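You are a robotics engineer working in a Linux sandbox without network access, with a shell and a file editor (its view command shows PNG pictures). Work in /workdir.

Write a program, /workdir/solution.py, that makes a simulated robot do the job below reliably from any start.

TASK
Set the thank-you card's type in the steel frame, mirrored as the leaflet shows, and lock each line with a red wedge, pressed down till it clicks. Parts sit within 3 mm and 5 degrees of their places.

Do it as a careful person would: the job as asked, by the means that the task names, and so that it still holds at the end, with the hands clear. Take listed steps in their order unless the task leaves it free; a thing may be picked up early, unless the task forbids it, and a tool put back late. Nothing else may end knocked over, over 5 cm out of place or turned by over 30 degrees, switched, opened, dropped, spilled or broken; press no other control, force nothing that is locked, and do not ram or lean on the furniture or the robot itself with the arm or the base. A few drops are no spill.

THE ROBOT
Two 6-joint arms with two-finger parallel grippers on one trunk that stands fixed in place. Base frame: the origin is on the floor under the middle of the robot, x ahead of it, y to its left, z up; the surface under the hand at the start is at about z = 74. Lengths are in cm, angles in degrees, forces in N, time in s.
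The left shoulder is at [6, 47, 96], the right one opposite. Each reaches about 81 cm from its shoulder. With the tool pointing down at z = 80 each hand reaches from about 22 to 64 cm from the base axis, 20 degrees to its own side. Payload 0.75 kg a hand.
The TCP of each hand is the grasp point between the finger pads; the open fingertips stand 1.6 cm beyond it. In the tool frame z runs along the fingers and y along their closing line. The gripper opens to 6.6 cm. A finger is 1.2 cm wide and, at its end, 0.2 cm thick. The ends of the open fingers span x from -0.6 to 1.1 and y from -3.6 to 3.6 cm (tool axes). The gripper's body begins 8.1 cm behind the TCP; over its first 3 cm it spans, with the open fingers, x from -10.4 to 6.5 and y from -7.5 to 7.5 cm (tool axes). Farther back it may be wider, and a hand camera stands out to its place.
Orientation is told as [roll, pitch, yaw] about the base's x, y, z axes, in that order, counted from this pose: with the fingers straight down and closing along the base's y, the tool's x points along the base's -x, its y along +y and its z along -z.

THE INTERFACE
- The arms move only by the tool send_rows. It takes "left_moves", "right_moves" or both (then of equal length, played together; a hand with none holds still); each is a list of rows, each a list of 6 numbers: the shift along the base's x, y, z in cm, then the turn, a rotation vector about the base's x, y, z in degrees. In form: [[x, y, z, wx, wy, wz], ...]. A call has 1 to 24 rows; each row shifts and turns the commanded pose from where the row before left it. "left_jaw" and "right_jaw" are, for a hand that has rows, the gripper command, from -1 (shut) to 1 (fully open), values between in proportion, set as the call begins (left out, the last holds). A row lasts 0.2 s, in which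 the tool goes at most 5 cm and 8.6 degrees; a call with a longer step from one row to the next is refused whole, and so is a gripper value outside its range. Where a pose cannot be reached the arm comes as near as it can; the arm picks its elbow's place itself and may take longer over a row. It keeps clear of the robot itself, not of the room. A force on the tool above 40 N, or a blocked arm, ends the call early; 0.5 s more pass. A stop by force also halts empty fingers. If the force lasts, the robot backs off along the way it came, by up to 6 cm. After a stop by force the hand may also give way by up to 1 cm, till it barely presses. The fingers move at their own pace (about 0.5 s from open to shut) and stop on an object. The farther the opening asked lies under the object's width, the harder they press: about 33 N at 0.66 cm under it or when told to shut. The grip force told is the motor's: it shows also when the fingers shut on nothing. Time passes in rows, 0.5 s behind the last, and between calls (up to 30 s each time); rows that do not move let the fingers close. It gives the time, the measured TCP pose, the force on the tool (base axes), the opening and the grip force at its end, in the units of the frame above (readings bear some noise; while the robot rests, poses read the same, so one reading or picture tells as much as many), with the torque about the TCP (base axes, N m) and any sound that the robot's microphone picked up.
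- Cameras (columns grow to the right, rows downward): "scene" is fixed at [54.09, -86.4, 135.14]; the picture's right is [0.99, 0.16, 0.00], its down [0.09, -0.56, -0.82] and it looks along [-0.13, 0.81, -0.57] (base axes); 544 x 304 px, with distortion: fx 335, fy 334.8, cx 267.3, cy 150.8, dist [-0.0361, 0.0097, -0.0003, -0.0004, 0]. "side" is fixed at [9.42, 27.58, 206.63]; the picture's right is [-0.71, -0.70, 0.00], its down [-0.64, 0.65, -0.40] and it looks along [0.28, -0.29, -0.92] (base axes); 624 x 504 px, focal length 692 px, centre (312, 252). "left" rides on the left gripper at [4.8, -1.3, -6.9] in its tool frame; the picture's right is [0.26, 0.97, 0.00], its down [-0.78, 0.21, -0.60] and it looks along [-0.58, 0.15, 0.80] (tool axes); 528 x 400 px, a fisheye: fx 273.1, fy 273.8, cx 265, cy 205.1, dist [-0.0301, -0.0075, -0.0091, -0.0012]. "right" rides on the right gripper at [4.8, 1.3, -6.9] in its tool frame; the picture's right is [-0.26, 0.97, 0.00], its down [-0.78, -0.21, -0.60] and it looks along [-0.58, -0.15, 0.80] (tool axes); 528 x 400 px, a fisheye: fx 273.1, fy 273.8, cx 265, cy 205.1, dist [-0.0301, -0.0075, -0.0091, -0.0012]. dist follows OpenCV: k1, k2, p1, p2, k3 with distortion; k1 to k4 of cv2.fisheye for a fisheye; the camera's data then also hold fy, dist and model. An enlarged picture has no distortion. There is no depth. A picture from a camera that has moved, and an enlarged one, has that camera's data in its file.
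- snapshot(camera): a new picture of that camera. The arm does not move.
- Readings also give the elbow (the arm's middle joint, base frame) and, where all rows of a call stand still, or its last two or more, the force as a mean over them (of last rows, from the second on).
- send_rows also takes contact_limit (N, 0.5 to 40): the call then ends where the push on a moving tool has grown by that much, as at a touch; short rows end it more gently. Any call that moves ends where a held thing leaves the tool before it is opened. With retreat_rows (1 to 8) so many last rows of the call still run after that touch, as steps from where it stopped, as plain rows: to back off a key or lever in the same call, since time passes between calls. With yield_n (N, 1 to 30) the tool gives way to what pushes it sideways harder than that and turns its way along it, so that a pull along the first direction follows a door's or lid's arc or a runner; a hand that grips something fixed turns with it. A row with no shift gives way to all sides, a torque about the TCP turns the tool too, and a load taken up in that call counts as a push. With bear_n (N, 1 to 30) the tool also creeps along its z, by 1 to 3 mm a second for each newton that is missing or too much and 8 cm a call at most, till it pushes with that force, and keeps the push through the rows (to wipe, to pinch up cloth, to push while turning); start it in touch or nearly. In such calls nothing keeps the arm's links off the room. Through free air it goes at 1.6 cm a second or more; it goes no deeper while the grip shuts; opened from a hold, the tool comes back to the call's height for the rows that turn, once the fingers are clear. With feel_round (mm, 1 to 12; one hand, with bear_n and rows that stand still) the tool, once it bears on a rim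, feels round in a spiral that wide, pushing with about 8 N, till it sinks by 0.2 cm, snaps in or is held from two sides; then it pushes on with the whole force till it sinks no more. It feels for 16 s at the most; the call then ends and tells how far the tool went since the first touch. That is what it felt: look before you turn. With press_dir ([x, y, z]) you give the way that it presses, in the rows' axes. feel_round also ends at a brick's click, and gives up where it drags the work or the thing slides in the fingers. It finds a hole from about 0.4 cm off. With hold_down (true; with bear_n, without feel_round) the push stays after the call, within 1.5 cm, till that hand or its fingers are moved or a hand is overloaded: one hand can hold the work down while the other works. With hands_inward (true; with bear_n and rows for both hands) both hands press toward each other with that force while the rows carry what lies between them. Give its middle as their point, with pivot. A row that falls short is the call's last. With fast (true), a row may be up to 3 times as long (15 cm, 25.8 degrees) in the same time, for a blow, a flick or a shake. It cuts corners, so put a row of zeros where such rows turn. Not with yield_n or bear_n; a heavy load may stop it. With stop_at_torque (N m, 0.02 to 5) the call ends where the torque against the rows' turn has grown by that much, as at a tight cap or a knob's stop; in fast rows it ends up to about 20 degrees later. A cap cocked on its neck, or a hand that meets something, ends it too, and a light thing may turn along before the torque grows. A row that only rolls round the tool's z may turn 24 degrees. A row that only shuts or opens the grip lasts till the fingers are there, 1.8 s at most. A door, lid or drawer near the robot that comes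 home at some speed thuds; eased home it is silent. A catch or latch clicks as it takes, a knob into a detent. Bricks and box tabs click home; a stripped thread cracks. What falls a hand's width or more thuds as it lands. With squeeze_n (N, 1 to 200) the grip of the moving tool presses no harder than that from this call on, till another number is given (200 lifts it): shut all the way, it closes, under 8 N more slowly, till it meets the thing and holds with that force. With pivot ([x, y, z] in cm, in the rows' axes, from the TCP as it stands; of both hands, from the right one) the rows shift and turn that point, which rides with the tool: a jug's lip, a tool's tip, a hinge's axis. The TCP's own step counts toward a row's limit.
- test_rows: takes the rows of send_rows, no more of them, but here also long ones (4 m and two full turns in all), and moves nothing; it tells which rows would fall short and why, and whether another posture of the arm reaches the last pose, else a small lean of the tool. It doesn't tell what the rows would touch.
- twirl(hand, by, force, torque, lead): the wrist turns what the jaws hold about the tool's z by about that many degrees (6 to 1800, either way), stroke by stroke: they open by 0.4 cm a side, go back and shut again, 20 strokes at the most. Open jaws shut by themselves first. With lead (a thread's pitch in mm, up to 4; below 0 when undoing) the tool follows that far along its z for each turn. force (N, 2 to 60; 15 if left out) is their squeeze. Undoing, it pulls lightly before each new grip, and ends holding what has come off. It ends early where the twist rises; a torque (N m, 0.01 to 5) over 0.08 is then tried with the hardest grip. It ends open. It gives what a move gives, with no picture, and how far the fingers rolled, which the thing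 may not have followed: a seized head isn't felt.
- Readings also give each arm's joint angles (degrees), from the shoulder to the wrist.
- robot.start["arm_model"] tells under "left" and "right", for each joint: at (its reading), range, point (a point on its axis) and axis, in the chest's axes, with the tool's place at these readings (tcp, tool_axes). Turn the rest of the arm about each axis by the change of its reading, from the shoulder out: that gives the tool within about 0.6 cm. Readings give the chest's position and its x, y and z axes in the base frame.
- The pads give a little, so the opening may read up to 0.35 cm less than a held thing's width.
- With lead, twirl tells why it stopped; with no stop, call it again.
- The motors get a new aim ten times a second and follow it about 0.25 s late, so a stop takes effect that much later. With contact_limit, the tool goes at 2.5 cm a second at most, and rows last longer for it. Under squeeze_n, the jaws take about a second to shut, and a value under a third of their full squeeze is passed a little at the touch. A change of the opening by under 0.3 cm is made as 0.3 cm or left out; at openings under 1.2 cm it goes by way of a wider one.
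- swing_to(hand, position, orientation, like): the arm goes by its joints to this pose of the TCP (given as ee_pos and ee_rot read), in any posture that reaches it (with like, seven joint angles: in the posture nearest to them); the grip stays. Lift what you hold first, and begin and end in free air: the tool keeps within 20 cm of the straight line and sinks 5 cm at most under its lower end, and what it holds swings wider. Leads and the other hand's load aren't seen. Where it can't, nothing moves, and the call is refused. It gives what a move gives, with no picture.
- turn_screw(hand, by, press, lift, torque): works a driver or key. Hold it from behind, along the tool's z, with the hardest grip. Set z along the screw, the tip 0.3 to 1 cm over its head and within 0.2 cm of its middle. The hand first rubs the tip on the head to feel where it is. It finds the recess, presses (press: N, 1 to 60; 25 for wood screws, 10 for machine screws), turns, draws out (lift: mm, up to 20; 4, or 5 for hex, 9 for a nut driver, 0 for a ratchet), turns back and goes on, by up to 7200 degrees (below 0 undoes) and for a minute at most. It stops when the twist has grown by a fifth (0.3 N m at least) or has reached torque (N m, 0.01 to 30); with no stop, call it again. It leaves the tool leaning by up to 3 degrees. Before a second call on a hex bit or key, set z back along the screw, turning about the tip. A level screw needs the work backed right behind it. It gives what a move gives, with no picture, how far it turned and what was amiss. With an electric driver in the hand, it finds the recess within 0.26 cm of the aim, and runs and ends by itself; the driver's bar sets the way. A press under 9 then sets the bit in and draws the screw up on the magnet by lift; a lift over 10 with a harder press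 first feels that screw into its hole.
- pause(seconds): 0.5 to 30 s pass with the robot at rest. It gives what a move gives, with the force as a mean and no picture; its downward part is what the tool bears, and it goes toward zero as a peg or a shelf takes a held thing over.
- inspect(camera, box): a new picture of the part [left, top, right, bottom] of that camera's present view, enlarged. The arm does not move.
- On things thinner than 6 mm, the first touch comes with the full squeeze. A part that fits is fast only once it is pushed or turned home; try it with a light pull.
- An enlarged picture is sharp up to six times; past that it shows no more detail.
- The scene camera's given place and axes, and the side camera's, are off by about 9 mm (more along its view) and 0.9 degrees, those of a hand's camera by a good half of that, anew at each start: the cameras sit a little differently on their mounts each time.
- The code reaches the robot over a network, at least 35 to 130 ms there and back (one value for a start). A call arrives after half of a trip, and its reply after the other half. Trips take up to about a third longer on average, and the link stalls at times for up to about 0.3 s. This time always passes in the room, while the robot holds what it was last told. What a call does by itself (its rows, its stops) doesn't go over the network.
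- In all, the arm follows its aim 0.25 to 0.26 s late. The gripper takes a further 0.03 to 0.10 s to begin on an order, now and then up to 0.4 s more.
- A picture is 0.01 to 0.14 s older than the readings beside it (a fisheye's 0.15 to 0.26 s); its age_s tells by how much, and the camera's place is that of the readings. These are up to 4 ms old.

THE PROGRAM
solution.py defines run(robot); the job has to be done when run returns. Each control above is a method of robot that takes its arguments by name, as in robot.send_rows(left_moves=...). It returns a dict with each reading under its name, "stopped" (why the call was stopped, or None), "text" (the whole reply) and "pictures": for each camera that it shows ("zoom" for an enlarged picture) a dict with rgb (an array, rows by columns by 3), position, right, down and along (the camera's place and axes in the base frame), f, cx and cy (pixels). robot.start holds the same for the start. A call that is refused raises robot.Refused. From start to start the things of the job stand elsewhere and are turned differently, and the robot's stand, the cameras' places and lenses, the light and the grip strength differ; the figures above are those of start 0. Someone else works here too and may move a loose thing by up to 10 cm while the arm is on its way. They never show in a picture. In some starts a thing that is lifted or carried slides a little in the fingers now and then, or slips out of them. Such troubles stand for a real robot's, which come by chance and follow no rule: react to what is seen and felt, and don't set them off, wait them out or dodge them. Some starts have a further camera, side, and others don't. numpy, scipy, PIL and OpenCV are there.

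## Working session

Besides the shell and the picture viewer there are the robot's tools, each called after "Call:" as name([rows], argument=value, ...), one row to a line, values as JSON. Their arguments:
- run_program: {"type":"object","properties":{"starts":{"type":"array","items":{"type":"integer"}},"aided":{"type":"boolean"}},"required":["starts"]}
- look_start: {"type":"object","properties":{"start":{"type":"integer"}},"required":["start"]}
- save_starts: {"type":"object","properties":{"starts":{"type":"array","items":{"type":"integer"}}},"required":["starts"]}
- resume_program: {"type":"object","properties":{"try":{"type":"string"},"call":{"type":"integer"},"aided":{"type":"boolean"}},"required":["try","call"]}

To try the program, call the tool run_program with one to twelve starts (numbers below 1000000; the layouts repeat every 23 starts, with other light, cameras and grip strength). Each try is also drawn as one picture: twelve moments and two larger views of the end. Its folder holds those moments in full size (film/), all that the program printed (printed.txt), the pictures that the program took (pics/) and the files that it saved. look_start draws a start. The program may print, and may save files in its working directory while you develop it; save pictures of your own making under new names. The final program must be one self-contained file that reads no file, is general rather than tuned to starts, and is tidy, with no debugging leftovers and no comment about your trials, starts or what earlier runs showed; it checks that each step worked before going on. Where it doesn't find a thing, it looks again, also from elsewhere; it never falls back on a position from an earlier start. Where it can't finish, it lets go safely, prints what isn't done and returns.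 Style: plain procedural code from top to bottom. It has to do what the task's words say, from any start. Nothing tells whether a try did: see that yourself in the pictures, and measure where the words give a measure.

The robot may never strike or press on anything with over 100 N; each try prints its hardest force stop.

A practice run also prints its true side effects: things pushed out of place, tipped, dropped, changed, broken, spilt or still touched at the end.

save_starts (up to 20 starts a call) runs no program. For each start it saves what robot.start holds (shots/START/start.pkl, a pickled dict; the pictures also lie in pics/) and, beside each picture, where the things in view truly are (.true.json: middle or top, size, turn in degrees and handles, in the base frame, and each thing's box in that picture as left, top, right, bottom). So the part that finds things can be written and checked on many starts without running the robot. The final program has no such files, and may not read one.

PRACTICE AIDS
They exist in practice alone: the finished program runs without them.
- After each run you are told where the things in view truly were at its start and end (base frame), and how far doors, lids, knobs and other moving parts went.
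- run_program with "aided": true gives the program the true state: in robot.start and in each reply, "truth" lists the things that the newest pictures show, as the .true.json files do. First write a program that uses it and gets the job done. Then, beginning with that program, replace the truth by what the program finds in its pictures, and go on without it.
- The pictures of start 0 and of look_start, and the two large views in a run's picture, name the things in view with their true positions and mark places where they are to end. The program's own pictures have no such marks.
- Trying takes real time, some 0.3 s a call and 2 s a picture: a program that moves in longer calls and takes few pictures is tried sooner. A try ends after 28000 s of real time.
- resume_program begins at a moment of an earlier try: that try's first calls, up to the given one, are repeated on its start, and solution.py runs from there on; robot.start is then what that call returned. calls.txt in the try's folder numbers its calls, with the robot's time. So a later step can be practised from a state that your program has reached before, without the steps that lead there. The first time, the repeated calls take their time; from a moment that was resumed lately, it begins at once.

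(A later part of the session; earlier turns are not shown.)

```bash
cd /workdir; wc -l src/*.py; cat src/1_geometry.py src/4_arms.py
```

```text
  111 src/1_geometry.py
  115 src/2_shapes.py
  230 src/3_vision.py
  248 src/4_arms.py
  380 src/5_looking.py
  157 src/6_planning.py
  307 src/7_skills.py
  109 src/8_run.py
 1657 total
"""Sets the type of the thank-you card in the printing frame and locks each line with a wedge.

The hand cameras are the only eyes: every thing is found by fitting the outline of its shape to
their pictures. Lengths are in cm, angles in degrees, and a pose is a 4 x 4 matrix.
"""
import itertools
from contextlib import suppress
from functools import cache

import cv2
import numpy as np
from numpy.linalg import inv, norm
from scipy.optimize import least_squares
from scipy.spatial.transform import Rotation

# ------------------------------------------------------------------------------ the job

TABLE = 74.0

# A part's axes: x along the line of type, y to the head of its glyph, z up from its foot.
PART_LENGTH = 3.6
BLOCK_HEIGHT, FACE_HEIGHT = 2.06, 2.3
WEDGE_HEIGHT, WEDGE_FOOT, WEDGE_TAPER = 2.8, 1.7, 0.6
WIDTH = {"T": 2.6, "H": 3.0, "A": 3.1, "N": 2.9, "K": 2.8, "flower": 3.0, "Y": 2.8, "O": 3.0,
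         "U": 2.7, "heart": 3.0, "L": 2.4, "E": 2.5, "wedge 1": 2.2, "wedge 2": 2.2}
WEDGES = ("wedge 1", "wedge 2")
SYMMETRIC = ("H", "N", "O", "flower") + WEDGES

# The frame's axes: x along the slots to where the lines begin, y to the handle, z up from its foot.
FRAME_LENGTH, FRAME_DEPTH, FRAME_HEIGHT, FLOOR, RAIL = 20.0, 12.55, 1.42, 0.6, 1.6
SLOT_LENGTH, SLOT_WIDTH = 16.8, 3.68
LINES = {2.84: ("T", "H", "A", "N", "K", "wedge 1"),
         -2.84: ("flower", "Y", "O", "U", "heart", "wedge 2")}

# The mirrored glyphs as seen from above: strokes by their points, and discs as (x, y, radius).
STROKE = 0.23
ARC = np.radians(np.arange(0, 361, 20))
STROKES = {
    "T": [[(-.8, 1.2), (.8, 1.2)], [(0, 1.2), (0, -1.2)]],
    "H": [[(-1, 1.2), (-1, -1.2)], [(1, 1.2), (1, -1.2)], [(-1, 0), (1, 0)]],
    "A": [[(-1.05, -1.2), (0, 1.2), (1.05, -1.2)], [(-.7, -.48), (.7, -.48)]],
    "N": [[(-.95, 1.2), (-.95, -1.2), (.95, 1.2), (.95, -1.2)]],
    "K": [[(.9, 1.2), (.9, -1.2)], [(-.9, 1.2), (.9, -.25)], [(.3, .2), (-.9, -1.2)]],
    "Y": [[(-.9, 1.2), (0, -.05), (.9, 1.2)], [(0, -.05), (0, -1.2)]],
    "O": [[(np.cos(a), 1.2 * np.sin(a)) for a in ARC]],
    "U": [[(.85, 1.2), *((.85 * np.cos(a), -.35 - .85 * np.sin(a)) for a in ARC[:10]), (-.85, 1.2)]],
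    "L": [[(.7, 1.2), (.7, -1.2), (-.7, -1.2)]],
    "E": [[(-.75, 1.2), (.75, 1.2), (.75, -1.2), (-.75, -1.2)], [(.75, 0), (-.45, 0)]],
}
DISCS = {
    "flower": [(0, 0, .7), *((.84 * np.cos(a), .84 * np.sin(a), .35) for a in ARC[::3])],
    "heart": [(side * .53 * t, -1.25 + 1.73 * t, .62 * t) for side in (-1, 1) for t in np.linspace(.05, 1, 30)],
}

# ------------------------------------------------------------------------------ poses


def pose(shift=(0, 0, 0), turn=(0, 0, 0)):
    """The pose with this position and rotation vector."""
    result = np.eye(4)
    result[:3, :3] = cv2.Rodrigues(np.radians(turn, dtype=float))[0]
    result[:3, 3] = shift
    return result


def spin(x=0.0, y=0.0, z=0.0):
    return pose(turn=(x, y, z))


def apply(matrix, points):
    return np.asarray(points) @ matrix[:3, :3].T + matrix[:3, 3]


def difference(new, old):
    """The shift and the rotation vector, both in the outer axes, that lead from old to new."""
    turn = Rotation.from_matrix(new[:3, :3] @ old[:3, :3].T).as_rotvec(degrees=True)
    return np.r_[new[:3, 3] - old[:3, 3], turn]


def moved(old, step):
    """The inverse of difference."""
    result = pose(turn=step[3:]) @ old
    result[:3, 3] = old[:3, 3] + step[:3]
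    return result


def raised(old, height):
    return pose((0, 0, height)) @ old


def heading(matrix):
    return np.degrees(np.arctan2(matrix[1, 0] - matrix[0, 1], matrix[0, 0] + matrix[1, 1]))


def lean(matrix):
    return np.degrees(np.arccos(np.clip(matrix[2, 2], -1, 1)))


def level(matrix):
    return pose(matrix[:3, 3], (0, 0, heading(matrix)))


def distance(a, b):
    """How far two poses lie apart as seen from above."""
    return norm(a[:2, 3] - b[:2, 3])


def on_table(x, y, yaw=0.0):
    return pose((x, y, TABLE), (0, 0, yaw))


# ------------------------------------------------------------------------------ the arms

SHOULDER = {"left": np.array([6, 47, 96.0]), "right": np.array([6, -47, 96.0])}
UPPER_ARM, UPPER_ARM_BEND, FOREARM, WRIST_TO_TCP = 30.594, 11.31, 30.0, 20.0
JOINT_LOW = np.array([-120, -40, 14, -120, 8, -168])
JOINT_HIGH = np.array([120, 69.3, 150, 120, 120, 168])
# How far each joint trails its command because of friction.
JOINT_TRAIL = np.array([.25, .75, .33, .1, .15, .33])
# How hard each joint pushes back when it is held off its command, in N m per degree.
JOINT_STIFFNESS = np.array([2, 4.4, 4.2, 1, 1.8, .16])
FULL_OPENING = 6.6
# The arms stand on a platform behind the table: its front and its top.
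PLATFORM_X, PLATFORM_Z = 17.3, 84

link = {}      # the robot and its newest readings
arms = {}      # per hand: its calibration, its camera's mount and colour, what it holds
world = {}     # where the frame is and was, and where the table is bare
loose = {}     # the poses of the parts that lie about
lost = {}      # where the parts last were that have fallen or gone from their place
seated = {}    # the poses, in the frame's axes, of the parts that are set


class Trouble(Exception):
    """A step did not work."""


def bearing_from(hand, point):
    """The direction from this arm's shoulder to a point of the table."""
    x, y = point - SHOULDER[hand][:2]
    return np.degrees(np.arctan2(y, x))


def forward(hand, q):
    turned = pose(SHOULDER[hand], (0, 0, q[0]))
    elbow = apply(turned @ spin(y=q[1] + UPPER_ARM_BEND), (0, 0, UPPER_ARM))
    forearm = pose(elbow) @ spin(z=q[0]) @ spin(y=q[1] + q[2]) @ pose((0, 0, FOREARM), (0, 0, q[3]))
    return forearm @ spin(y=q[4]) @ pose((0, 0, WRIST_TO_TCP), (0, 0, q[5]))


def backward(hand, tool):
    """The joint angles for this pose; out of reach, those of the stretched arm."""
    wrist = apply(tool, (0, 0, -WRIST_TO_TCP)) - SHOULDER[hand]
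    span = norm(wrist)
    base, slope = np.degrees([np.arctan2(wrist[1], wrist[0]), np.arccos(wrist[2] / span)])
    upper, fore = (np.degrees(np.arccos(min(1, (a * a + span * span - b * b) / (2 * a * span))))
                   for a, b in ((UPPER_ARM, FOREARM), (FOREARM, UPPER_ARM)))
    shoulder = slope - upper - UPPER_ARM_BEND
    rest = (spin(z=base) @ spin(y=slope + fore)).T @ tool
    turns = np.arctan2(rest[1, 2], rest[0, 2]), np.radians(lean(rest)), np.arctan2(rest[2, 1], -rest[2, 0])
    return np.array([base, shoulder, slope + fore - shoulder, *np.degrees(turns)])


def true_tool(hand, q, errors=None):
    """Where the tool truly is at these readings. errors: six joint offsets, the arm's shift,
    and the fingers' shift and turn on the wrist."""
    errors = arms[hand]["errors"] if errors is None else errors
    return pose(errors[6:9]) @ forward(hand, q + errors[:6]) @ pose(errors[9:12], errors[12:])


def joints_for(hand, tool):
    """The inverse of true_tool."""
    errors = arms[hand]["errors"]
    return backward(hand, pose(-errors[6:9]) @ tool @ inv(pose(errors[9:12], errors[12:]))) - errors[:6]


@cache
def hand_points(hand, opening):
    """Spheres that outline the hand, in the tool's axes: middles and radii."""
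    side = 1 if hand == "right" else -1
    spheres = [(*corner, 0) for z in (1.6, .7, -.4, -1.8, -3.4, -5) for finger in (-1, 1)
               for corner in finger_corners(opening, finger, z)]
    spheres += [(x, y, -8.1, .4) for x in (-3, 3) for y in (-7.5, -4, 0, 4, 7.5)]
    spheres += [(x, y, z, .4) for x, z in ((-7, -8.1), (-10.4, -8.1), (-10.4, -11)) for y in (-3, 0, 3)]
    spheres += [(5.5, 1.4 * side, -7.9, 1.9), (4.5, side, -11, 2.5), (0, 0, -14, 4)]
    return np.array(spheres)[:, :3], np.array(spheres)[:, 3]


def strain(hand, tool):
    """Nothing for an easy pose, more near the joints' limits or the platform, infinite beyond."""
    q = joints_for(hand, tool)
    points, radii = hand_points(hand, FULL_OPENING)
    room = (norm(np.maximum(apply(tool, points)[:, ::2] - (PLATFORM_X, PLATFORM_Z), 0), axis=1) - radii).min()
    if (q < JOINT_LOW).any() or (q > JOINT_HIGH).any() or room < 1.2:
        return np.inf
    return max(0, q[1] - 60) / 6 + max(0, abs(q[5]) - 155) / 10 + max(0, abs(q[3]) - 60) / 30 + max(0, 3 - room)


def read_tool(hand):
    reading = link["reading"]
    tool = pose(reading[hand + "_ee_pos"])
    tool[:3, :3] = Rotation.from_euler("xyz", reading[hand + "_ee_rot"], degrees=True).as_matrix()
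    return tool @ spin(y=180)


def joints_now(hand):
    return backward(hand, read_tool(hand))


def tool_now(hand):
    return true_tool(hand, joints_now(hand))


def opening_now(hand):
    return link["reading"][hand + "_gripper_width"]


def note(reading):
    """Keeps the newest readings, and whether a click was heard."""
    link["reading"] = reading
    link["clicked"] |= any(sound in str(reading.get("heard")) for sound in ("snap", "click"))
    if reading.get("heard"): say("HEARD", reading["heard"])  #D
    if "out of reach" in reading["text"] or "leant" in reading["text"]: say("REACH", [l for l in reading["text"].splitlines() if "reach" in l or "leant" in l])  #D


def send(hand, rows, **options):
    for first in range(0, len(rows), 24):
        chunk = [[float(value) for value in row] for row in rows[first:first + 24]]
        try:
            note(link["robot"].send_rows(**{hand + "_moves": chunk}, **options))
            stopped = link["reading"]["stopped"]
        except link["robot"].Refused as refusal:
            stopped = refusal
        if stopped:
            arms[hand].update(aim=joints_now(hand), trail=np.zeros(6))
            raise Trouble(f"the {hand} arm was stopped ({stopped})")


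def follow(hand, path, touching=False, rest=0, **options):
    """Goes through these joint angles, leading each joint by what it trails.

    In free air the arm is then taken to be where it reads, so the next move makes up for what
    this one missed. While touching, the aim is kept, and what lies between them is a push."""
    arm = arms[hand]
    rows = []
    for q in path:
        before = forward(hand, arm["aim"] + JOINT_TRAIL * arm["trail"])
        arm.update(trail=np.clip(arm["trail"] + (q - arm["aim"]) / .1, -1, 1), aim=q)
        step = difference(forward(hand, q + JOINT_TRAIL * arm["trail"]), before)
        count = int(max(norm(step[:3]) / 4.9, norm(step[3:]) / 8.5)) + 1
        rows += [step / count] * count
    send(hand, rows + [np.zeros(6)] * rest, **options)
    if not touching:
        arm["aim"] = joints_now(hand)


def straight(hand, goals, pace=1.5):
    """Joint angles along straight lines through these poses, pace cm apart."""
    path, last = [], true_tool(hand, arms[hand]["aim"])
    for goal in goals:
        step = difference(goal, last)
        count = int(max(norm(step[:3]) / pace, norm(step[3:]) / (4 * pace))) + 1
        path += [joints_for(hand, moved(last, step * (k + 1) / count)) for k in range(count)]
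        last = goal
    return path


def glide(hand, *goals, pace=1.5, **options):
    follow(hand, straight(hand, goals, pace), **options)


def settle(hand, goal, within=.2, degrees=.7, tries=4):
    """Corrects the tool's pose in small steps, and tells how far off it stays."""
    for _ in range(tries):
        miss = difference(goal, tool_now(hand))
        if norm(miss[:3]) < within and norm(miss[3:]) < degrees:
            break
        glide(hand, goal, rest=1)
    return norm(difference(goal, tool_now(hand))[:3])


def bearing_on(hand, q, force):
    """The aim with which the fingertips, held at these joint angles, push with this force."""
    tips = [apply(true_tool(hand, q + nudge), (.15, 0, 1.6)) for nudge in .01 * np.r_[np.zeros((1, 6)), np.eye(6)]]
    return q + np.degrees((np.array(tips[1:]) - tips[0]) @ force) / JOINT_STIFFNESS


def bear(hand, tool, force):
    start, end = arms[hand]["aim"], bearing_on(hand, joints_for(hand, tool), force)
    follow(hand, [start + share * (end - start) for share in (.34, .67, 1)], touching=True)


def relax(hand):
    """Takes the push away without moving."""
    arm = arms[hand]
    step = difference(read_tool(hand), forward(hand, arm["aim"] + JOINT_TRAIL * arm["trail"]))
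    send(hand, [step / 2] * 2)
    arm.update(aim=joints_now(hand), trail=np.zeros(6))


def jaw(hand, opening):
    """The option of send_rows that opens the fingers this wide."""
    arms[hand]["opening"] = opening
    return {hand + "_jaw": float(np.clip(2 * opening / FULL_OPENING - 1, -1, 1))}


def shut(hand):
    """Shuts the fingers, and tells how wide the thing between them is."""
    send(hand, [np.zeros(6)] * 3, **{hand + "_jaw": -1.0})
    return opening_now(hand)


def let_go(hand):
    """Opens the fingers as wide as they were before, and lifts them clear."""
    relax(hand)
    send(hand, [np.zeros(6)] * 3, **jaw(hand, arms[hand]["opening"]))
    arms[hand]["held"] = None
    glide(hand, raised(tool_now(hand), 4), pace=1)


def lowest(hand, tool):
    """How high the hand and what it holds are over the table, or over the platform's margin."""
    points, radii = hand_points(hand, FULL_OPENING)
    points = apply(tool, points) - radii[:, None]
    if arms[hand]["held"]:
        name, grip = arms[hand]["held"]
        points = np.r_[points, body(name, tool @ grip)]
    return (points[:, 2] - np.interp(points[:, 0] - PLATFORM_X, (1, 3), (PLATFORM_Z - 3, TABLE))).min()


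def travel(hand, goal, **options):
    """Crosses to the goal, with the other arm out of the way."""
    other = "left" if hand == "right" else "right"
    if not arms[other]["parked"]:
        park(other)
    arms[hand]["parked"] = False
    cross(hand, goal, **options)


def cross(hand, goal, **options):
    """Goes up, over everything on the table, and down to the goal."""
    def clear(tool):
        return raised(tool, max(0, 5.1 - lowest(hand, tool)))

    start = true_tool(hand, arms[hand]["aim"])
    path = straight(hand, [clear(start)])
    first, last = path[-1], joints_for(hand, clear(goal))
    pace = 3 if arms[hand]["held"] else 4
    count = int(max(distance(start, goal) / pace, np.abs(last - first).max() / 7)) + 2
    for share in np.linspace(0, 1, count + 1)[1:]:
        path.append(joints_for(hand, clear(true_tool(hand, first + share * (last - first)))))
    follow(hand, path + [(path[-1] + joints_for(hand, goal)) / 2, joints_for(hand, goal)], **options)


def park(hand):
    cross(hand, pose((36, SHOULDER[hand][1] * .85, TABLE + 20), (0, 180, 0)))
    arms[hand]["parked"] = True
```

```bash
cd /workdir; cat src/5_looking.py src/6_planning.py
```

```text
# ------------------------------------------------------------------------------ learning the arms

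TABLE_COLOUR = (140, 155, 125)
GAZE = np.array([-.35, 0, .94])


def prepare(hand, picture, camera):
    rgb = np.float32(picture["rgb"] * arms[hand]["colour"])
    rows, columns = np.indices(rgb.shape[:2])
    hidden = np.hypot(columns - picture["cx"], rows - picture["cy"]) > .93 * picture["f"]
    hidden[:4] = hidden[-4:] = hidden[:, :4] = hidden[:, -4:] = True
    soft = cv2.GaussianBlur(rgb, (0, 0), 1)
    greyness = soft @ np.float32([400, -800, 400]) / (soft.sum(2) + 30)
    mixes = np.dstack([cv2.GaussianBlur(rgb @ MIXES.T, (0, 0), .7), greyness])
    return dict(picture, rgb=rgb, mixes=mixes, camera=camera, hidden=hidden)


def look(hand):
    """A new view from this hand, once it has come to rest, with the fingers marked as hidden."""
    note(link["robot"].pause(seconds=.6))
    view = prepare(hand, link["robot"].snapshot(camera=hand)["pictures"][hand], arms[hand]["mount"])
    view["rim"] = view["hidden"].copy()
    for side in (-1, 1):
        view["hidden"] |= cover(view, [finger_corners(opening_now(hand), side, z) for z in (1.6, -5.5)])
    view.update(hand=hand, joints=joints_now(hand), tool=tool_now(hand))
    view["camera"] = view["tool"] @ arms[hand]["mount"]
    note_view(view)  #D
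    return view


def look_at(hand, point, away=26, swing=0, twist=0, tilt=10):
    """A view of this point of the table, with the tool tilted outward as far as it has to be,
    or None where the arm cannot get such a view."""
    for more in range(0, 45, 5):
        tool = spin(z=bearing_from(hand, point) + swing) @ spin(y=180 - tilt - more) @ spin(z=twist)
        tool[:3, 3] = (*point, TABLE) - apply(tool, arms[hand]["mount"][:3, 3] + away * GAZE)
        if strain(hand, tool) < .7 and lowest(hand, tool) > 6:
            travel(hand, tool, **jaw(hand, FULL_OPENING))
            return look(hand)
    return None


def meet_arm(hand):
    """Sets up an arm's record from the start's readings."""
    picture = link["robot"].start["pictures"][hand]
    camera = pose(picture["position"])
    axes = np.array([picture[key] for key in ("right", "down", "along")]).T
    camera[:3, :3] = Rotation.from_matrix(axes).as_matrix()
    arms[hand] = {"errors": np.zeros(15), "mount": inv(read_tool(hand)) @ camera, "colour": np.ones(3),
                  "aim": joints_now(hand), "trail": np.zeros(6), "opening": FULL_OPENING,
                  "held": None, "parked": False}


def find_mount(hand):
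    """Finds the camera's colour cast from the table, and its true place from the fingertips."""
    arm = arms[hand]
    tips = np.concatenate([loft(*(finger_corners(FULL_OPENING, side, z) for z in (1.6, -2.4)), DARK, step=.15)
                           for side in (-1, 1)])
    guesses = [pose(arm["mount"][:3, :3] @ guess[:3, 3])
               for guess in around(np.eye(4), (0, .6, -.6), (0, .6, -.6), (0, 1.3, -1.3))]
    for x, y in ((32, .6), (40, .75), (34, .3)):
        arm["colour"] = np.ones(3)
        picture = look_at(hand, (x, y * SHOULDER[hand][1]), 18)
        if picture:
            arm["colour"] = TABLE_COLOUR / np.median(picture["rgb"][20:130, 120:400], (0, 1))
            where, share = best_fit(prepare(hand, picture, arm["mount"]), tips[tips[:, 2] > -2.3], guesses,
                                    (1, 1, 1, .4, .4, .4), .9, reaches=(16, 12, 8, 6, 4, 3, 2, 2))
            say("mount", hand, share, difference(where, np.eye(4)))  #D
            if share > .75:
                arm["mount"] = inv(where) @ arm["mount"]
                return
    raise Trouble(f"the {hand} camera does not show the fingertips")


def solve_errors(sightings):
    """Finds the arms' errors and the frame's pose that agree best with all sightings of it."""
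    usual = np.tile([2, 1, 1, 4, 2, 4, .4, .4, .6, .15, .15, .15, .4, .4, .1], 2)

    def misses(figures):
        errors = dict(zip(arms, figures[3:].reshape(2, 15)))
        result = [figures[3:] / usual]
        for view, frame_from_tool in sightings:
            seen = true_tool(view["hand"], view["joints"], errors[view["hand"]]) @ frame_from_tool
            result.append(difference(seen, on_table(*figures[:3])) / (.12, .12, .15, .4, .4, .25))
        return np.concatenate(result)

    start = np.r_[world["frame"][:2, 3], heading(world["frame"]), *(arm["errors"] for arm in arms.values())]
    figures = least_squares(misses, start, loss="soft_l1", max_nfev=25).x
    world["frame"] = on_table(*figures[:3])
    for arm, errors in zip(arms.values(), figures[3:].reshape(2, 15)):
        arm["errors"] = errors
    link["misses"] = misses(figures)[30:].reshape(-1, 6) * (.12, .12, .15, .4, .4, .25)  #D
    return np.mean(np.abs(misses(figures)[30:]))


def calibrate():
    """Finds the frame, and looks at it from many postures to learn where the tools truly are."""
    for arm in arms.values():
        arm["errors"] = np.zeros(15)
    for point in itertools.product((52, 38, 64), (-8, -28, 8)):
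        view = look_at("right", point, 33)
        if view:
            world["frame"], share = find_frame(view)
            say("frame", share, world["frame"][:3, 3], heading(world["frame"]))  #D
            if share > .6:
                break
    else:
        raise Trouble("the frame was not found")
    sightings, misfit = [], np.inf
    postures = ((27, 0, 0, 10), (21, 25, 0, 25), (21, -25, -50, 15), (22, 0, 60, 20), (24, 0, 120, 25),
                (22, 0, -110, 25))
    for hand, inward in (("right", 1), ("left", -1)):
        for away, swing, twist, tilt in postures:
            view = look_at(hand, world["frame"][:2, 3], away, inward * swing, inward * twist, tilt)
            if not view:
                continue
            guesses = around(world["frame"], (0, .7, -.7), (0, .7, -.7))
            where, share = max(find_frame(view), best_fit(view, FRAME_SHAPE, guesses, (2, 2, 2, 3, 3, 4)),
                               key=lambda result: result[1])
            where, share = fit(view, FRAME_SHAPE, where, (2, 2, 2, 4, 4, 4), reaches=(4, 3, 2, 2))
            note_fit(view, "frame", where, share)  #D
            if share > .65 and abs(heading(inv(where) @ world["frame"])) < 30:
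                sightings.append((view, inv(view["tool"]) @ where))
                misfit = solve_errors(sightings)
        if sum(view["hand"] == hand for view, _ in sightings) < 2:
            raise Trouble(f"the {hand} camera shows the frame too poorly")
    say("calibrated", len(sightings), misfit, world["frame"][:3, 3], heading(world["frame"]), "\n", link["misses"], "\n", arms["left"]["errors"], "\n", arms["right"]["errors"])  #D
    if misfit > 2:
        raise Trouble("the views of the frame do not agree")
    for view, _ in sightings:
        view["camera"] = true_tool(view["hand"], view["joints"]) @ arms[view["hand"]]["mount"]
        scan(view)


# ------------------------------------------------------------------------------ keeping track

HELD = (.4, .4, .4, 2, 2, 2)
NEAR = (.5, .5, .3, .5, .5, 2)


def place_of(name):
    """Where the part belongs, in the frame's axes."""
    y, line = next((y, line) for y, line in LINES.items() if name in line)
    before = sum(WIDTH[other] for other in line[:line.index(name)])
    return pose((SLOT_LENGTH / 2 - before - WIDTH[name] / 2, y, FLOOR))


def known_parts():
    return {**loose, **{name: world["frame"] @ where for name, where in seated.items()}}


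def obstacles(but=None):
    """The frame and the parts as boxes: the pose of each one's middle, and its half sizes."""
    length, depth = FRAME_LENGTH / 2, FRAME_DEPTH / 2
    pieces = [(0, 0, length, depth, FLOOR), (0, 0, length, 1, FRAME_HEIGHT), (0, depth + 1.5, 4.5, 1.6, FRAME_HEIGHT)]
    for side in (-1, 1):
        pieces += [(0, side * (depth - RAIL / 2), length, RAIL / 2, FRAME_HEIGHT),
                   (side * (length - RAIL / 2), 0, RAIL / 2, depth, FRAME_HEIGHT)]
    return ([(world["frame"] @ pose((x, y, top / 2)), (*half, top / 2)) for x, y, *half, top in pieces]
            + [(where @ middle_of(name), size_of(name) / 2) for name, where in known_parts().items() if name != but])


def gap_to(boxes, points):
    """Each point's distance from the nearest box; inside one it is negative."""
    beyond = np.array([np.abs((points - where[:3, 3]) @ where[:3, :3]) - half for where, half in boxes])
    return (norm(np.maximum(beyond, 0), axis=2) + np.minimum(beyond.max(2), 0)).min(0)


def on_frame(where):
    x, y, _ = apply(inv(world["frame"]), where[:3, 3])
    return abs(x) < FRAME_LENGTH / 2 + .9 and abs(y) < FRAME_DEPTH / 2 + .9


def lose(name, where):
    loose.pop(name, None)
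    lost[name] = where


def scan(view):
    """Notes the upright loose parts and the bare table that this view shows."""
    colours = colour_maps(view)
    world["bare"] |= from_above(view, colours, 0, 55)[..., 2] > .5
    world["seen"] |= ~np.isnan(from_above(view, colours, FACE_HEIGHT, 42)[..., 0])
    taken = [*seated, *(arm["held"][0] for arm in arms.values() if arm["held"])]
    for _, name, where in sorted(find_blocks(view, colours) + find_wedges(view, colours), key=lambda entry: entry[0]):
        if name in WEDGES:
            gaps = {other: distance(loose[other], where) if other in loose else 2.5 for other in WEDGES}
            name = min(WEDGES, key=lambda other: (other in taken, gaps[other]))
            if name in lost:
                continue  # one view does not tell whether a wedge has toppled
        if name not in taken and not on_frame(where):
            for other in [other for other in loose if other != name and distance(loose[other], where) < 1.5]:
                say("RELABEL", other, name, where[:3, 3])  #D
                del loose[other]
            loose[name] = where


def fallen_poses(view, name):
    """Poses at which the part, lying in any way and on anything, fits this view: the best first."""
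    colour = np.ascontiguousarray(colour_maps(view)[..., int(name in WEDGES)])
    for other, where in known_parts().items():
        if fit(view, TOPS[other] if other in seated else shape_seen(view, other, where), where, NEAR)[1] > .7:
            colour[cover(view, body(other, where))] = 0
    boxes, spots, found = obstacles(), [], []
    for height in (1.3, 2, 2.8, 3.5, 4.2):
        filled = cv2.blur(np.nan_to_num(from_above(view, colour, height)), (13, 13))[::5, ::5]
        points = np.c_[GRID[::5, ::5].reshape(-1, 2), np.full(filled.size, TABLE + height)]
        room = np.minimum(gap_to(boxes, points), height)
        likely = (filled.ravel() > .3) & (room > .8) & (room < 1.9) & (points[:, 0] > PLATFORM_X + 3)
        spots += [(fill - norm(point - lost[name][:3, 3]) / 40, point)
                  for fill, point in zip(filled.ravel()[likely], points[likely])]
    for _ in range(8):
        if not spots:
            break
        point = max(spots, key=lambda spot: spot[0])[1]
        spots = [spot for spot in spots if norm(spot[1] - point) > 1.6]
        for face, yaw in itertools.product(FACES, range(0, 360, 30)):
            guess = pose(point, (0, 0, yaw)) @ face.T @ inv(middle_of(name))
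            found.append(weigh([view], name, guess, (1, 1, .5, 8, 8, 20), (8, 6, 4, 3, 2)))
    return sorted((entry for entry in found if entry[1] > .55), key=lambda entry: -entry[0])


def weigh(views, name, where, doubt, reaches=(4, 3, 2, 2)):
    """Fits a part to each view in turn. Gives by how many points more of its outline fits than
    does not, the share that fits, and the last pose."""
    count = good = 0
    for view in views:
        shape = shape_seen(view, name, where)
        where, share = fit(view, shape, where, doubt, reaches=reaches)
        seen = len(outline(view, shape, where, view["hidden"])[0])
        count, good = count + seen, good + share * seen
    return 2 * good - count, good / max(count, 1), where


def examine(view, name):
    """If the view shows something like the fallen part, looks at that from all sides."""
    hand, guesses, views = view["hand"], fallen_poses(view, name), []
    if not guesses:
        return
    point = (guesses[0][2] @ middle_of(name))[:2, 3]
    for twist, tilt in ((110, 20), (-110, 20), (0, 30), (0, 0)):
        view = look_at(hand, point, 19, 0, twist, tilt)
        if view:
            views.append(view)
            scan(view)
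            if name in loose:
                return
    guesses = guesses[:8] + [guess for view in views for guess in fallen_poses(view, name)[:8]]
    flips = [middle_of(name) @ spin(*turn) @ inv(middle_of(name)) for turn in np.r_[np.zeros((1, 3)), 180 * np.eye(3)]]
    refined = [weigh(views * 2, name, where, (.4, .4, .4, 5, 5, 5), (6, 4, 3, 2))[2] for _, _, where in guesses]
    _, share, where = max((weigh(views, name, where @ flip, (.15, .15, .1, .7, .7, .7))
                           for where in refined for flip in flips), key=lambda entry: entry[0])
    say("EXAMINED", name, share, where[:3, 3], where[:3, 2], heading(where @ underside(name, where)))  #D
    for view in views: note_fit(view, name, where, share)  #D
    if share > .62:
        loose[name] = where


def search(names, near):
    """Looks over the table, from near a given place outward, until these parts are found."""
    points = list(itertools.product((32, 44, 55, 66), range(-50, 41, 11)))
    world["seen"][:] = False

    def hand_for(point):
        return "left" if point[1] > 0 else "right"

    def promise(point):
        unseen = 1 - world["seen"][norm(GRID - point, axis=2) < 9].mean()
        return unseen - norm(point - near[:2, 3]) / 45 - .3 * arms[hand_for(point)]["parked"]

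    while points and any(name not in loose for name in names):
        point = max(points, key=promise)
        points.remove(point)
        view = look_at(hand_for(point), point)
        if view:
            scan(view)
            for name in names:
                if name in lost and name not in loose:
                    examine(view, name)


def locate(name):
    search([name], lost.get(name, world["frame"]))
    if name not in loose:
        raise Trouble(f"{name} was not found")
    return loose[name]


def centred(name, grip):
    """The part's pose in the tool's axes once the fingers have turned and slid it between them."""
    axis = np.argmax(np.abs(grip[1, :3]))
    across = grip[:3, axis] * np.sign(grip[1, axis])
    middle = (grip @ middle_of(name))[:3, 3]
    return pose(middle * (1, 0, 1), np.degrees(np.cross(across, (0, 1, 0)))) @ pose(-middle) @ grip


def measure_held(view):
    """Finds how the part sits in the fingers, and marks it as hiding what is behind it."""
    arm = arms[view["hand"]]
    name, grip = arm["held"]
    shape, best = shape_seen(view, name, view["tool"] @ grip), (.5, None)
    for start, tipped in itertools.product((centred(name, grip), grip), (0, 15, -15)):
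        if best[0] < .8:
            guesses = [view["tool"] @ moved(guess, np.array([0, 0, 0, 0, tipped, 0]))
                       for guess in around(start, (0, .5, -.5, 1, -1), (0,), (0, .5, -.4, 1.1))]
            where, share = best_fit(view, shape, guesses, HELD, .8, hidden=view["rim"], reaches=(10, 8, 6, 4, 3, 2, 2))
            slid = difference(inv(view["tool"]) @ where, start)
            share -= np.interp(norm(slid[:3]), (.25, .85), (0, .12)) + max(0, abs(slid[4]) - 3) / 60
            best = max(best, (share, where), key=lambda entry: entry[0])
    where = best[1]
    if where is None or opening_now(view["hand"]) < 1.5:
        raise Trouble(f"{name} is not seen in the fingers")
    note_fit(view, name, where, best[0], view["rim"])  #D
    say("held", name, best[0], difference(inv(view["tool"]) @ where, grip))  #D
    arm["held"] = name, inv(view["tool"]) @ where
    view["hidden"] |= cover(view, body(name, where))
    return where


def fit_frame(view, guesses, doubt):
    """The frame's pose by its own edges and by the type in it, and the share of them that fits."""
    hidden = view["hidden"].copy()
    for name, where in seated.items():
        hidden |= cover(view, body(name, guesses[0] @ where), 5)
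    edges = FRAME_SHAPE[outline(view, FRAME_SHAPE, guesses[0], hidden)[0]]
    pairs = [placed(GLYPHS[name], where) for name, where in seated.items() if name in GLYPHS]
    shape = np.concatenate([edges, *(glyph[np.arange(len(glyph)) % 4 < 2] for glyph in pairs)])
    where, share = best_fit(view, shape, guesses, doubt, .75, reaches=(10, 8, 6, 4, 3, 2, 2))
    note_fit(view, "frame", where, share, shape=shape)  #D
    say("frame", share, difference(where, world["frame"]))  #D
    return where, share


def measure_frame(view):
    """Finds the frame anew, near where it was or else anywhere in the view."""
    where, share = fit_frame(view, around(world["frame"], (0, .5, -.5), (0, .5, -.5)), NEAR)
    if share < .5:
        where, share = max((where, share), fit_frame(view, spot_frame(view), (2, 2, .4, .5, .5, 8)),
                           key=lambda result: result[1])
    if share < .4:
        raise Trouble("the frame is not where it was")
    world["frame"] = level(where)
    return where


def frame_views():
    """Views of the whole frame from one side after another, each with the frame's pose in it."""
    for away, twist in ((26, 25), (24, 80), (24, -50), (34, 0)):
        view = look_at("right", apply(world["frame"], (0, 2, 0))[:2], away, 0, twist)
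        if view:
            with suppress(Trouble):
                frame = measure_frame(view)
                scan(view)
                yield view, frame


def look_at_frame():
    if not next(frame_views(), None):
        raise Trouble("the frame was not found")


def sits_well(view, frame, name, slack):
    """Whether the view shows the part down in its place, or at most slack along the line from it."""
    place = frame @ place_of(name)
    where, share = best_fit(view, TOPS[name], [place @ pose((x, 0, 0)) for x in (0, -.4)], (.4, .3, .3, 1, 1, 3))
    top = inv(place) @ where @ pose((0, 0, size_of(name)[2]))
    off = np.abs(difference(top, pose((0, 0, size_of(name)[2]))))
    say("sits", name, share, difference(top, pose((0, 0, size_of(name)[2]))))  #D
    return share > .6 and (off < (slack, .3, .45, 5, 5, 5)).all()


def misplaced(names, slack):
    """Those of these parts that no view of the frame shows in their places."""
    for view, frame in frame_views():
        names = [name for name in names if not sits_well(view, frame, name, slack)]
        if not names:
            break
    return names


# ------------------------------------------------------------------------------ planning

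HOVER = 3.5
SETTING_TILT, SETTING_OPENING = 25, PART_LENGTH + 1.4
DRAG_BEARING = -150

# Ways to grip, as (tilt, (askew, roll), depth, back). The farther away a part lies, the flatter
# the hand has to come, and the less of the part it gets between the fingers.
SLANTS = [*itertools.product((0, 15, -15), (0, 12, -12)), (28, 0), (-28, 0)]
GRIP_WAYS = [*itertools.product((0, 15, -15, 25, -25, 35), ((0, 0), (15, 0), (-15, 0)), (1.2,), (0,)),
             *itertools.product((-32, -38, -44, -49), SLANTS, (1.2,), (0, .6)),
             *itertools.product((-51, -56), SLANTS, (.9, .6), (.3, .65, 1, 1.35))]


def grip_pose(height, yaw=0, tilt=0, roll=0, back=0):
    """The tool's pose, in a thing's axes, with the fingertips at this height. With no yaw they
    close along the thing's y; a positive tilt lifts the camera; back grips nearer to the hand."""
    return (spin(z=yaw) @ pose((back * np.sign(tilt), 0, height), (0, tilt, 0)) @ spin(x=roll)
            @ spin(y=180) @ pose((-.15, 0, -1.6)))


def setting_grip(name):
    return grip_pose(1.85 if name in WEDGES else 1.1, 0, SETTING_TILT)


def crowding(hand, tool, opening, boxes):
    """Nothing where the hand has room, more where it is close to things, infinite where it has none."""
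    points, radii = hand_points(hand, opening)
    points = apply(tool, points)
    gap = (np.minimum(gap_to(boxes, points), points[:, 2] - TABLE + .2) - radii).min()
    return np.inf if gap < .05 else 4 * max(0, .6 - gap)


def effort(hand, tool, opening, boxes, limit=np.inf):
    """How hard it is for the hand to come down to this pose; infinite where that passes the limit."""
    cost = strain(hand, tool)
    if cost < limit:
        cost = max(cost, strain(hand, raised(tool, HOVER)))
    return cost + crowding(hand, tool, opening, boxes) if cost < limit else np.inf


def grips(name):
    """All ways to take a loose part as it lies, as (cost, hand, grip, opening), the easiest first."""
    where, boxes, result = loose[name], obstacles(name), []
    base = underside(name, where)
    size = np.abs(size_of(name) @ base[:3, :3])
    for hand, quarter, (tilt, (askew, roll), depth, back) in itertools.product(arms, range(4), GRIP_WAYS):
        if size[quarter % 2] - size[1 - quarter % 2] * np.radians(abs(askew)) < 2 * back + .4:
            continue  # a finger would come short of the part's side
        grip = base @ grip_pose(size[2] - depth, 90 * quarter + askew, tilt, roll, back)
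        opening = round(size[1 - quarter % 2] + 1.5 + abs(askew) / 25 + abs(roll) / 30, 1)
        cost = abs(tilt) / 30 + abs(askew) / 9 + abs(roll) / 7 + 1.5 * back + 4 * (1.2 - depth)
        cost += effort(hand, where @ grip, opening, boxes)
        if cost < np.inf:
            result.append((cost, hand, grip, opening))
    return sorted(result, key=lambda entry: entry[0])


def facings(name, where):
    return [where, where @ spin(z=180)] if name in SYMMETRIC else [where]


def setting_effort(name, where, boxes):
    """How hard it is for the right hand to take the part as it has to for setting it."""
    return effort("right", where @ setting_grip(name), SETTING_OPENING, boxes) if lean(where) < 30 else np.inf


def dock_pose():
    """The nearest place to draw the frame to, at which the right hand reaches all of it with ease."""
    way = apply(spin(z=DRAG_BEARING), (1, 0, 0))
    for length in range(25):
        dock = pose(length * way) @ world["frame"]
        if all(joints_for("right", dock @ place_of(name) @ setting_grip(name))[1] < 52 for name in WEDGES):
            break
    return dock


def lane(start, end):
    """The boxes that the frame sweeps on its way from start to end."""
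    return [(moved(start, difference(end, start) * share) @ pose((0, 1.5, 0)),
             (FRAME_LENGTH / 2, FRAME_DEPTH / 2 + 1.5, 5)) for share in np.linspace(0, 1, 6)]


def in_lane(end, margin):
    boxes = lane(world["frame"], end)
    return [name for name, where in loose.items() if gap_to(boxes, body(name, where)).min() < margin]


def free_spots(name):
    """Points of bare table that are clear of the other parts and of the frame's ways."""
    points = np.array([(x, y, TABLE + 1) for x in np.arange(29, 52, 2.) for y in np.arange(-46, 33, 2.)])
    bare = world["bare"] | (norm(GRID - loose[name][:2, 3], axis=2) < 5) if name in loose else world["bare"]
    share = cv2.blur(np.float32(bare), (37, 37))[tuple(np.int32((points[:, :2] - GRID[0, 0]) / CELL).T)]
    lanes = lane(world["home"], world["dock"]) + lane(world["frame"], world["dock"])
    return points[(share > .93) & (gap_to(obstacles(name), points) > 4.2) & (gap_to(lanes, points) > 4.6), :2]


def handy_places(name, where, spots):
    """Places, as (cost, pose), for the part lying as it does, where the hands have more choice."""
    flat, result = laid(name, where), []
    for spot, yaw in itertools.product(spots, (0, 45, -45, 90, -90)):
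        reach = min(norm(spot - shoulder[:2]) for shoulder in SHOULDER.values())
        place = pose((*spot, 0), (0, 0, yaw)) @ pose((*-flat[:2, 3], 0)) @ flat
        result.append((abs(reach - 45) / 10 + abs(spot[1]) / 20, place))
    return result


def ready_places(name, spots):
    """Places, as (cost, pose), from which the right hand can take the part for setting."""
    boxes, result = obstacles(name), []
    for spot, yaw in itertools.product(spots, (0, 15, -15, 30)):
        place = on_table(*spot, heading(world["dock"]) + yaw)
        cost = setting_effort(name, place, boxes) + abs(yaw) / 40 + distance(place, world["dock"]) / 30
        result += [(cost, facing) for facing in facings(name, place) if cost < 2.5]
    return result


def tipping_places(name, spots):
    """Places, as (cost, pose), at which a toppled part stands on an edge, ready to tip over
    toward its foot."""
    flat, result = laid(name, loose[name]), []
    flat = inv(flat @ underside(name, flat)) @ flat
    for axis, angle in itertools.product(np.r_[np.eye(3)[:2], -np.eye(3)[:2]], (78, 68)):
        tipped = pose(turn=angle * axis) @ flat
        if lean(tipped) < lean(flat) - 45:
            tipped[:3, 3] -= (*(tipped @ middle_of(name))[:2, 3], body(name, tipped)[:, 2].min())
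            for spot, yaw in itertools.product(spots[::max(1, len(spots) // 16)], range(0, 360, 30)):
                cost = (78 - angle) / 10 + abs(norm(spot - SHOULDER["right"][:2]) - 42) / 10
                result.append((cost, on_table(*spot, yaw) @ tipped))
    return result


def plan_move(name):
    """A grip and a new place that bring the part nearer to being set: (hand, grip, opening, place)."""
    boxes, spots, choices = obstacles(name), free_spots(name), grips(name)
    if lean(laid(name, loose[name])) < 45:
        places, detour, choices = ready_places(name, spots), 4, choices[:14]
    else:
        places, detour, choices = tipping_places(name, spots), 8, choices[:60]
    places += [(cost + detour, place) for cost, place in handy_places(name, loose[name], spots)]
    places.sort(key=lambda entry: entry[0])
    best, plan = np.inf, None
    for grip_cost, hand, grip, opening in choices:
        for place_cost, place in places:
            cost = grip_cost + place_cost
            if cost >= best:
                break
            if abs((place @ grip)[2, 1] - (laid(name, loose[name]) @ grip)[2, 1]) < .25:
                cost += effort(hand, place @ grip, opening, boxes, best - cost)
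                if cost < best:
                    best, plan = cost, (hand, grip, opening, place)
    if plan is None:
        raise Trouble(f"no hand can take {name}")
    say("plan", name, best, plan[0], "grip", heading(plan[1] @ spin(y=180)), 180 - lean(loose[name] @ plan[1]), "to", plan[3][:2, 3], heading(plan[3]), lean(plan[3]), 180 - lean(plan[3] @ plan[1]))  #D
    return plan
```

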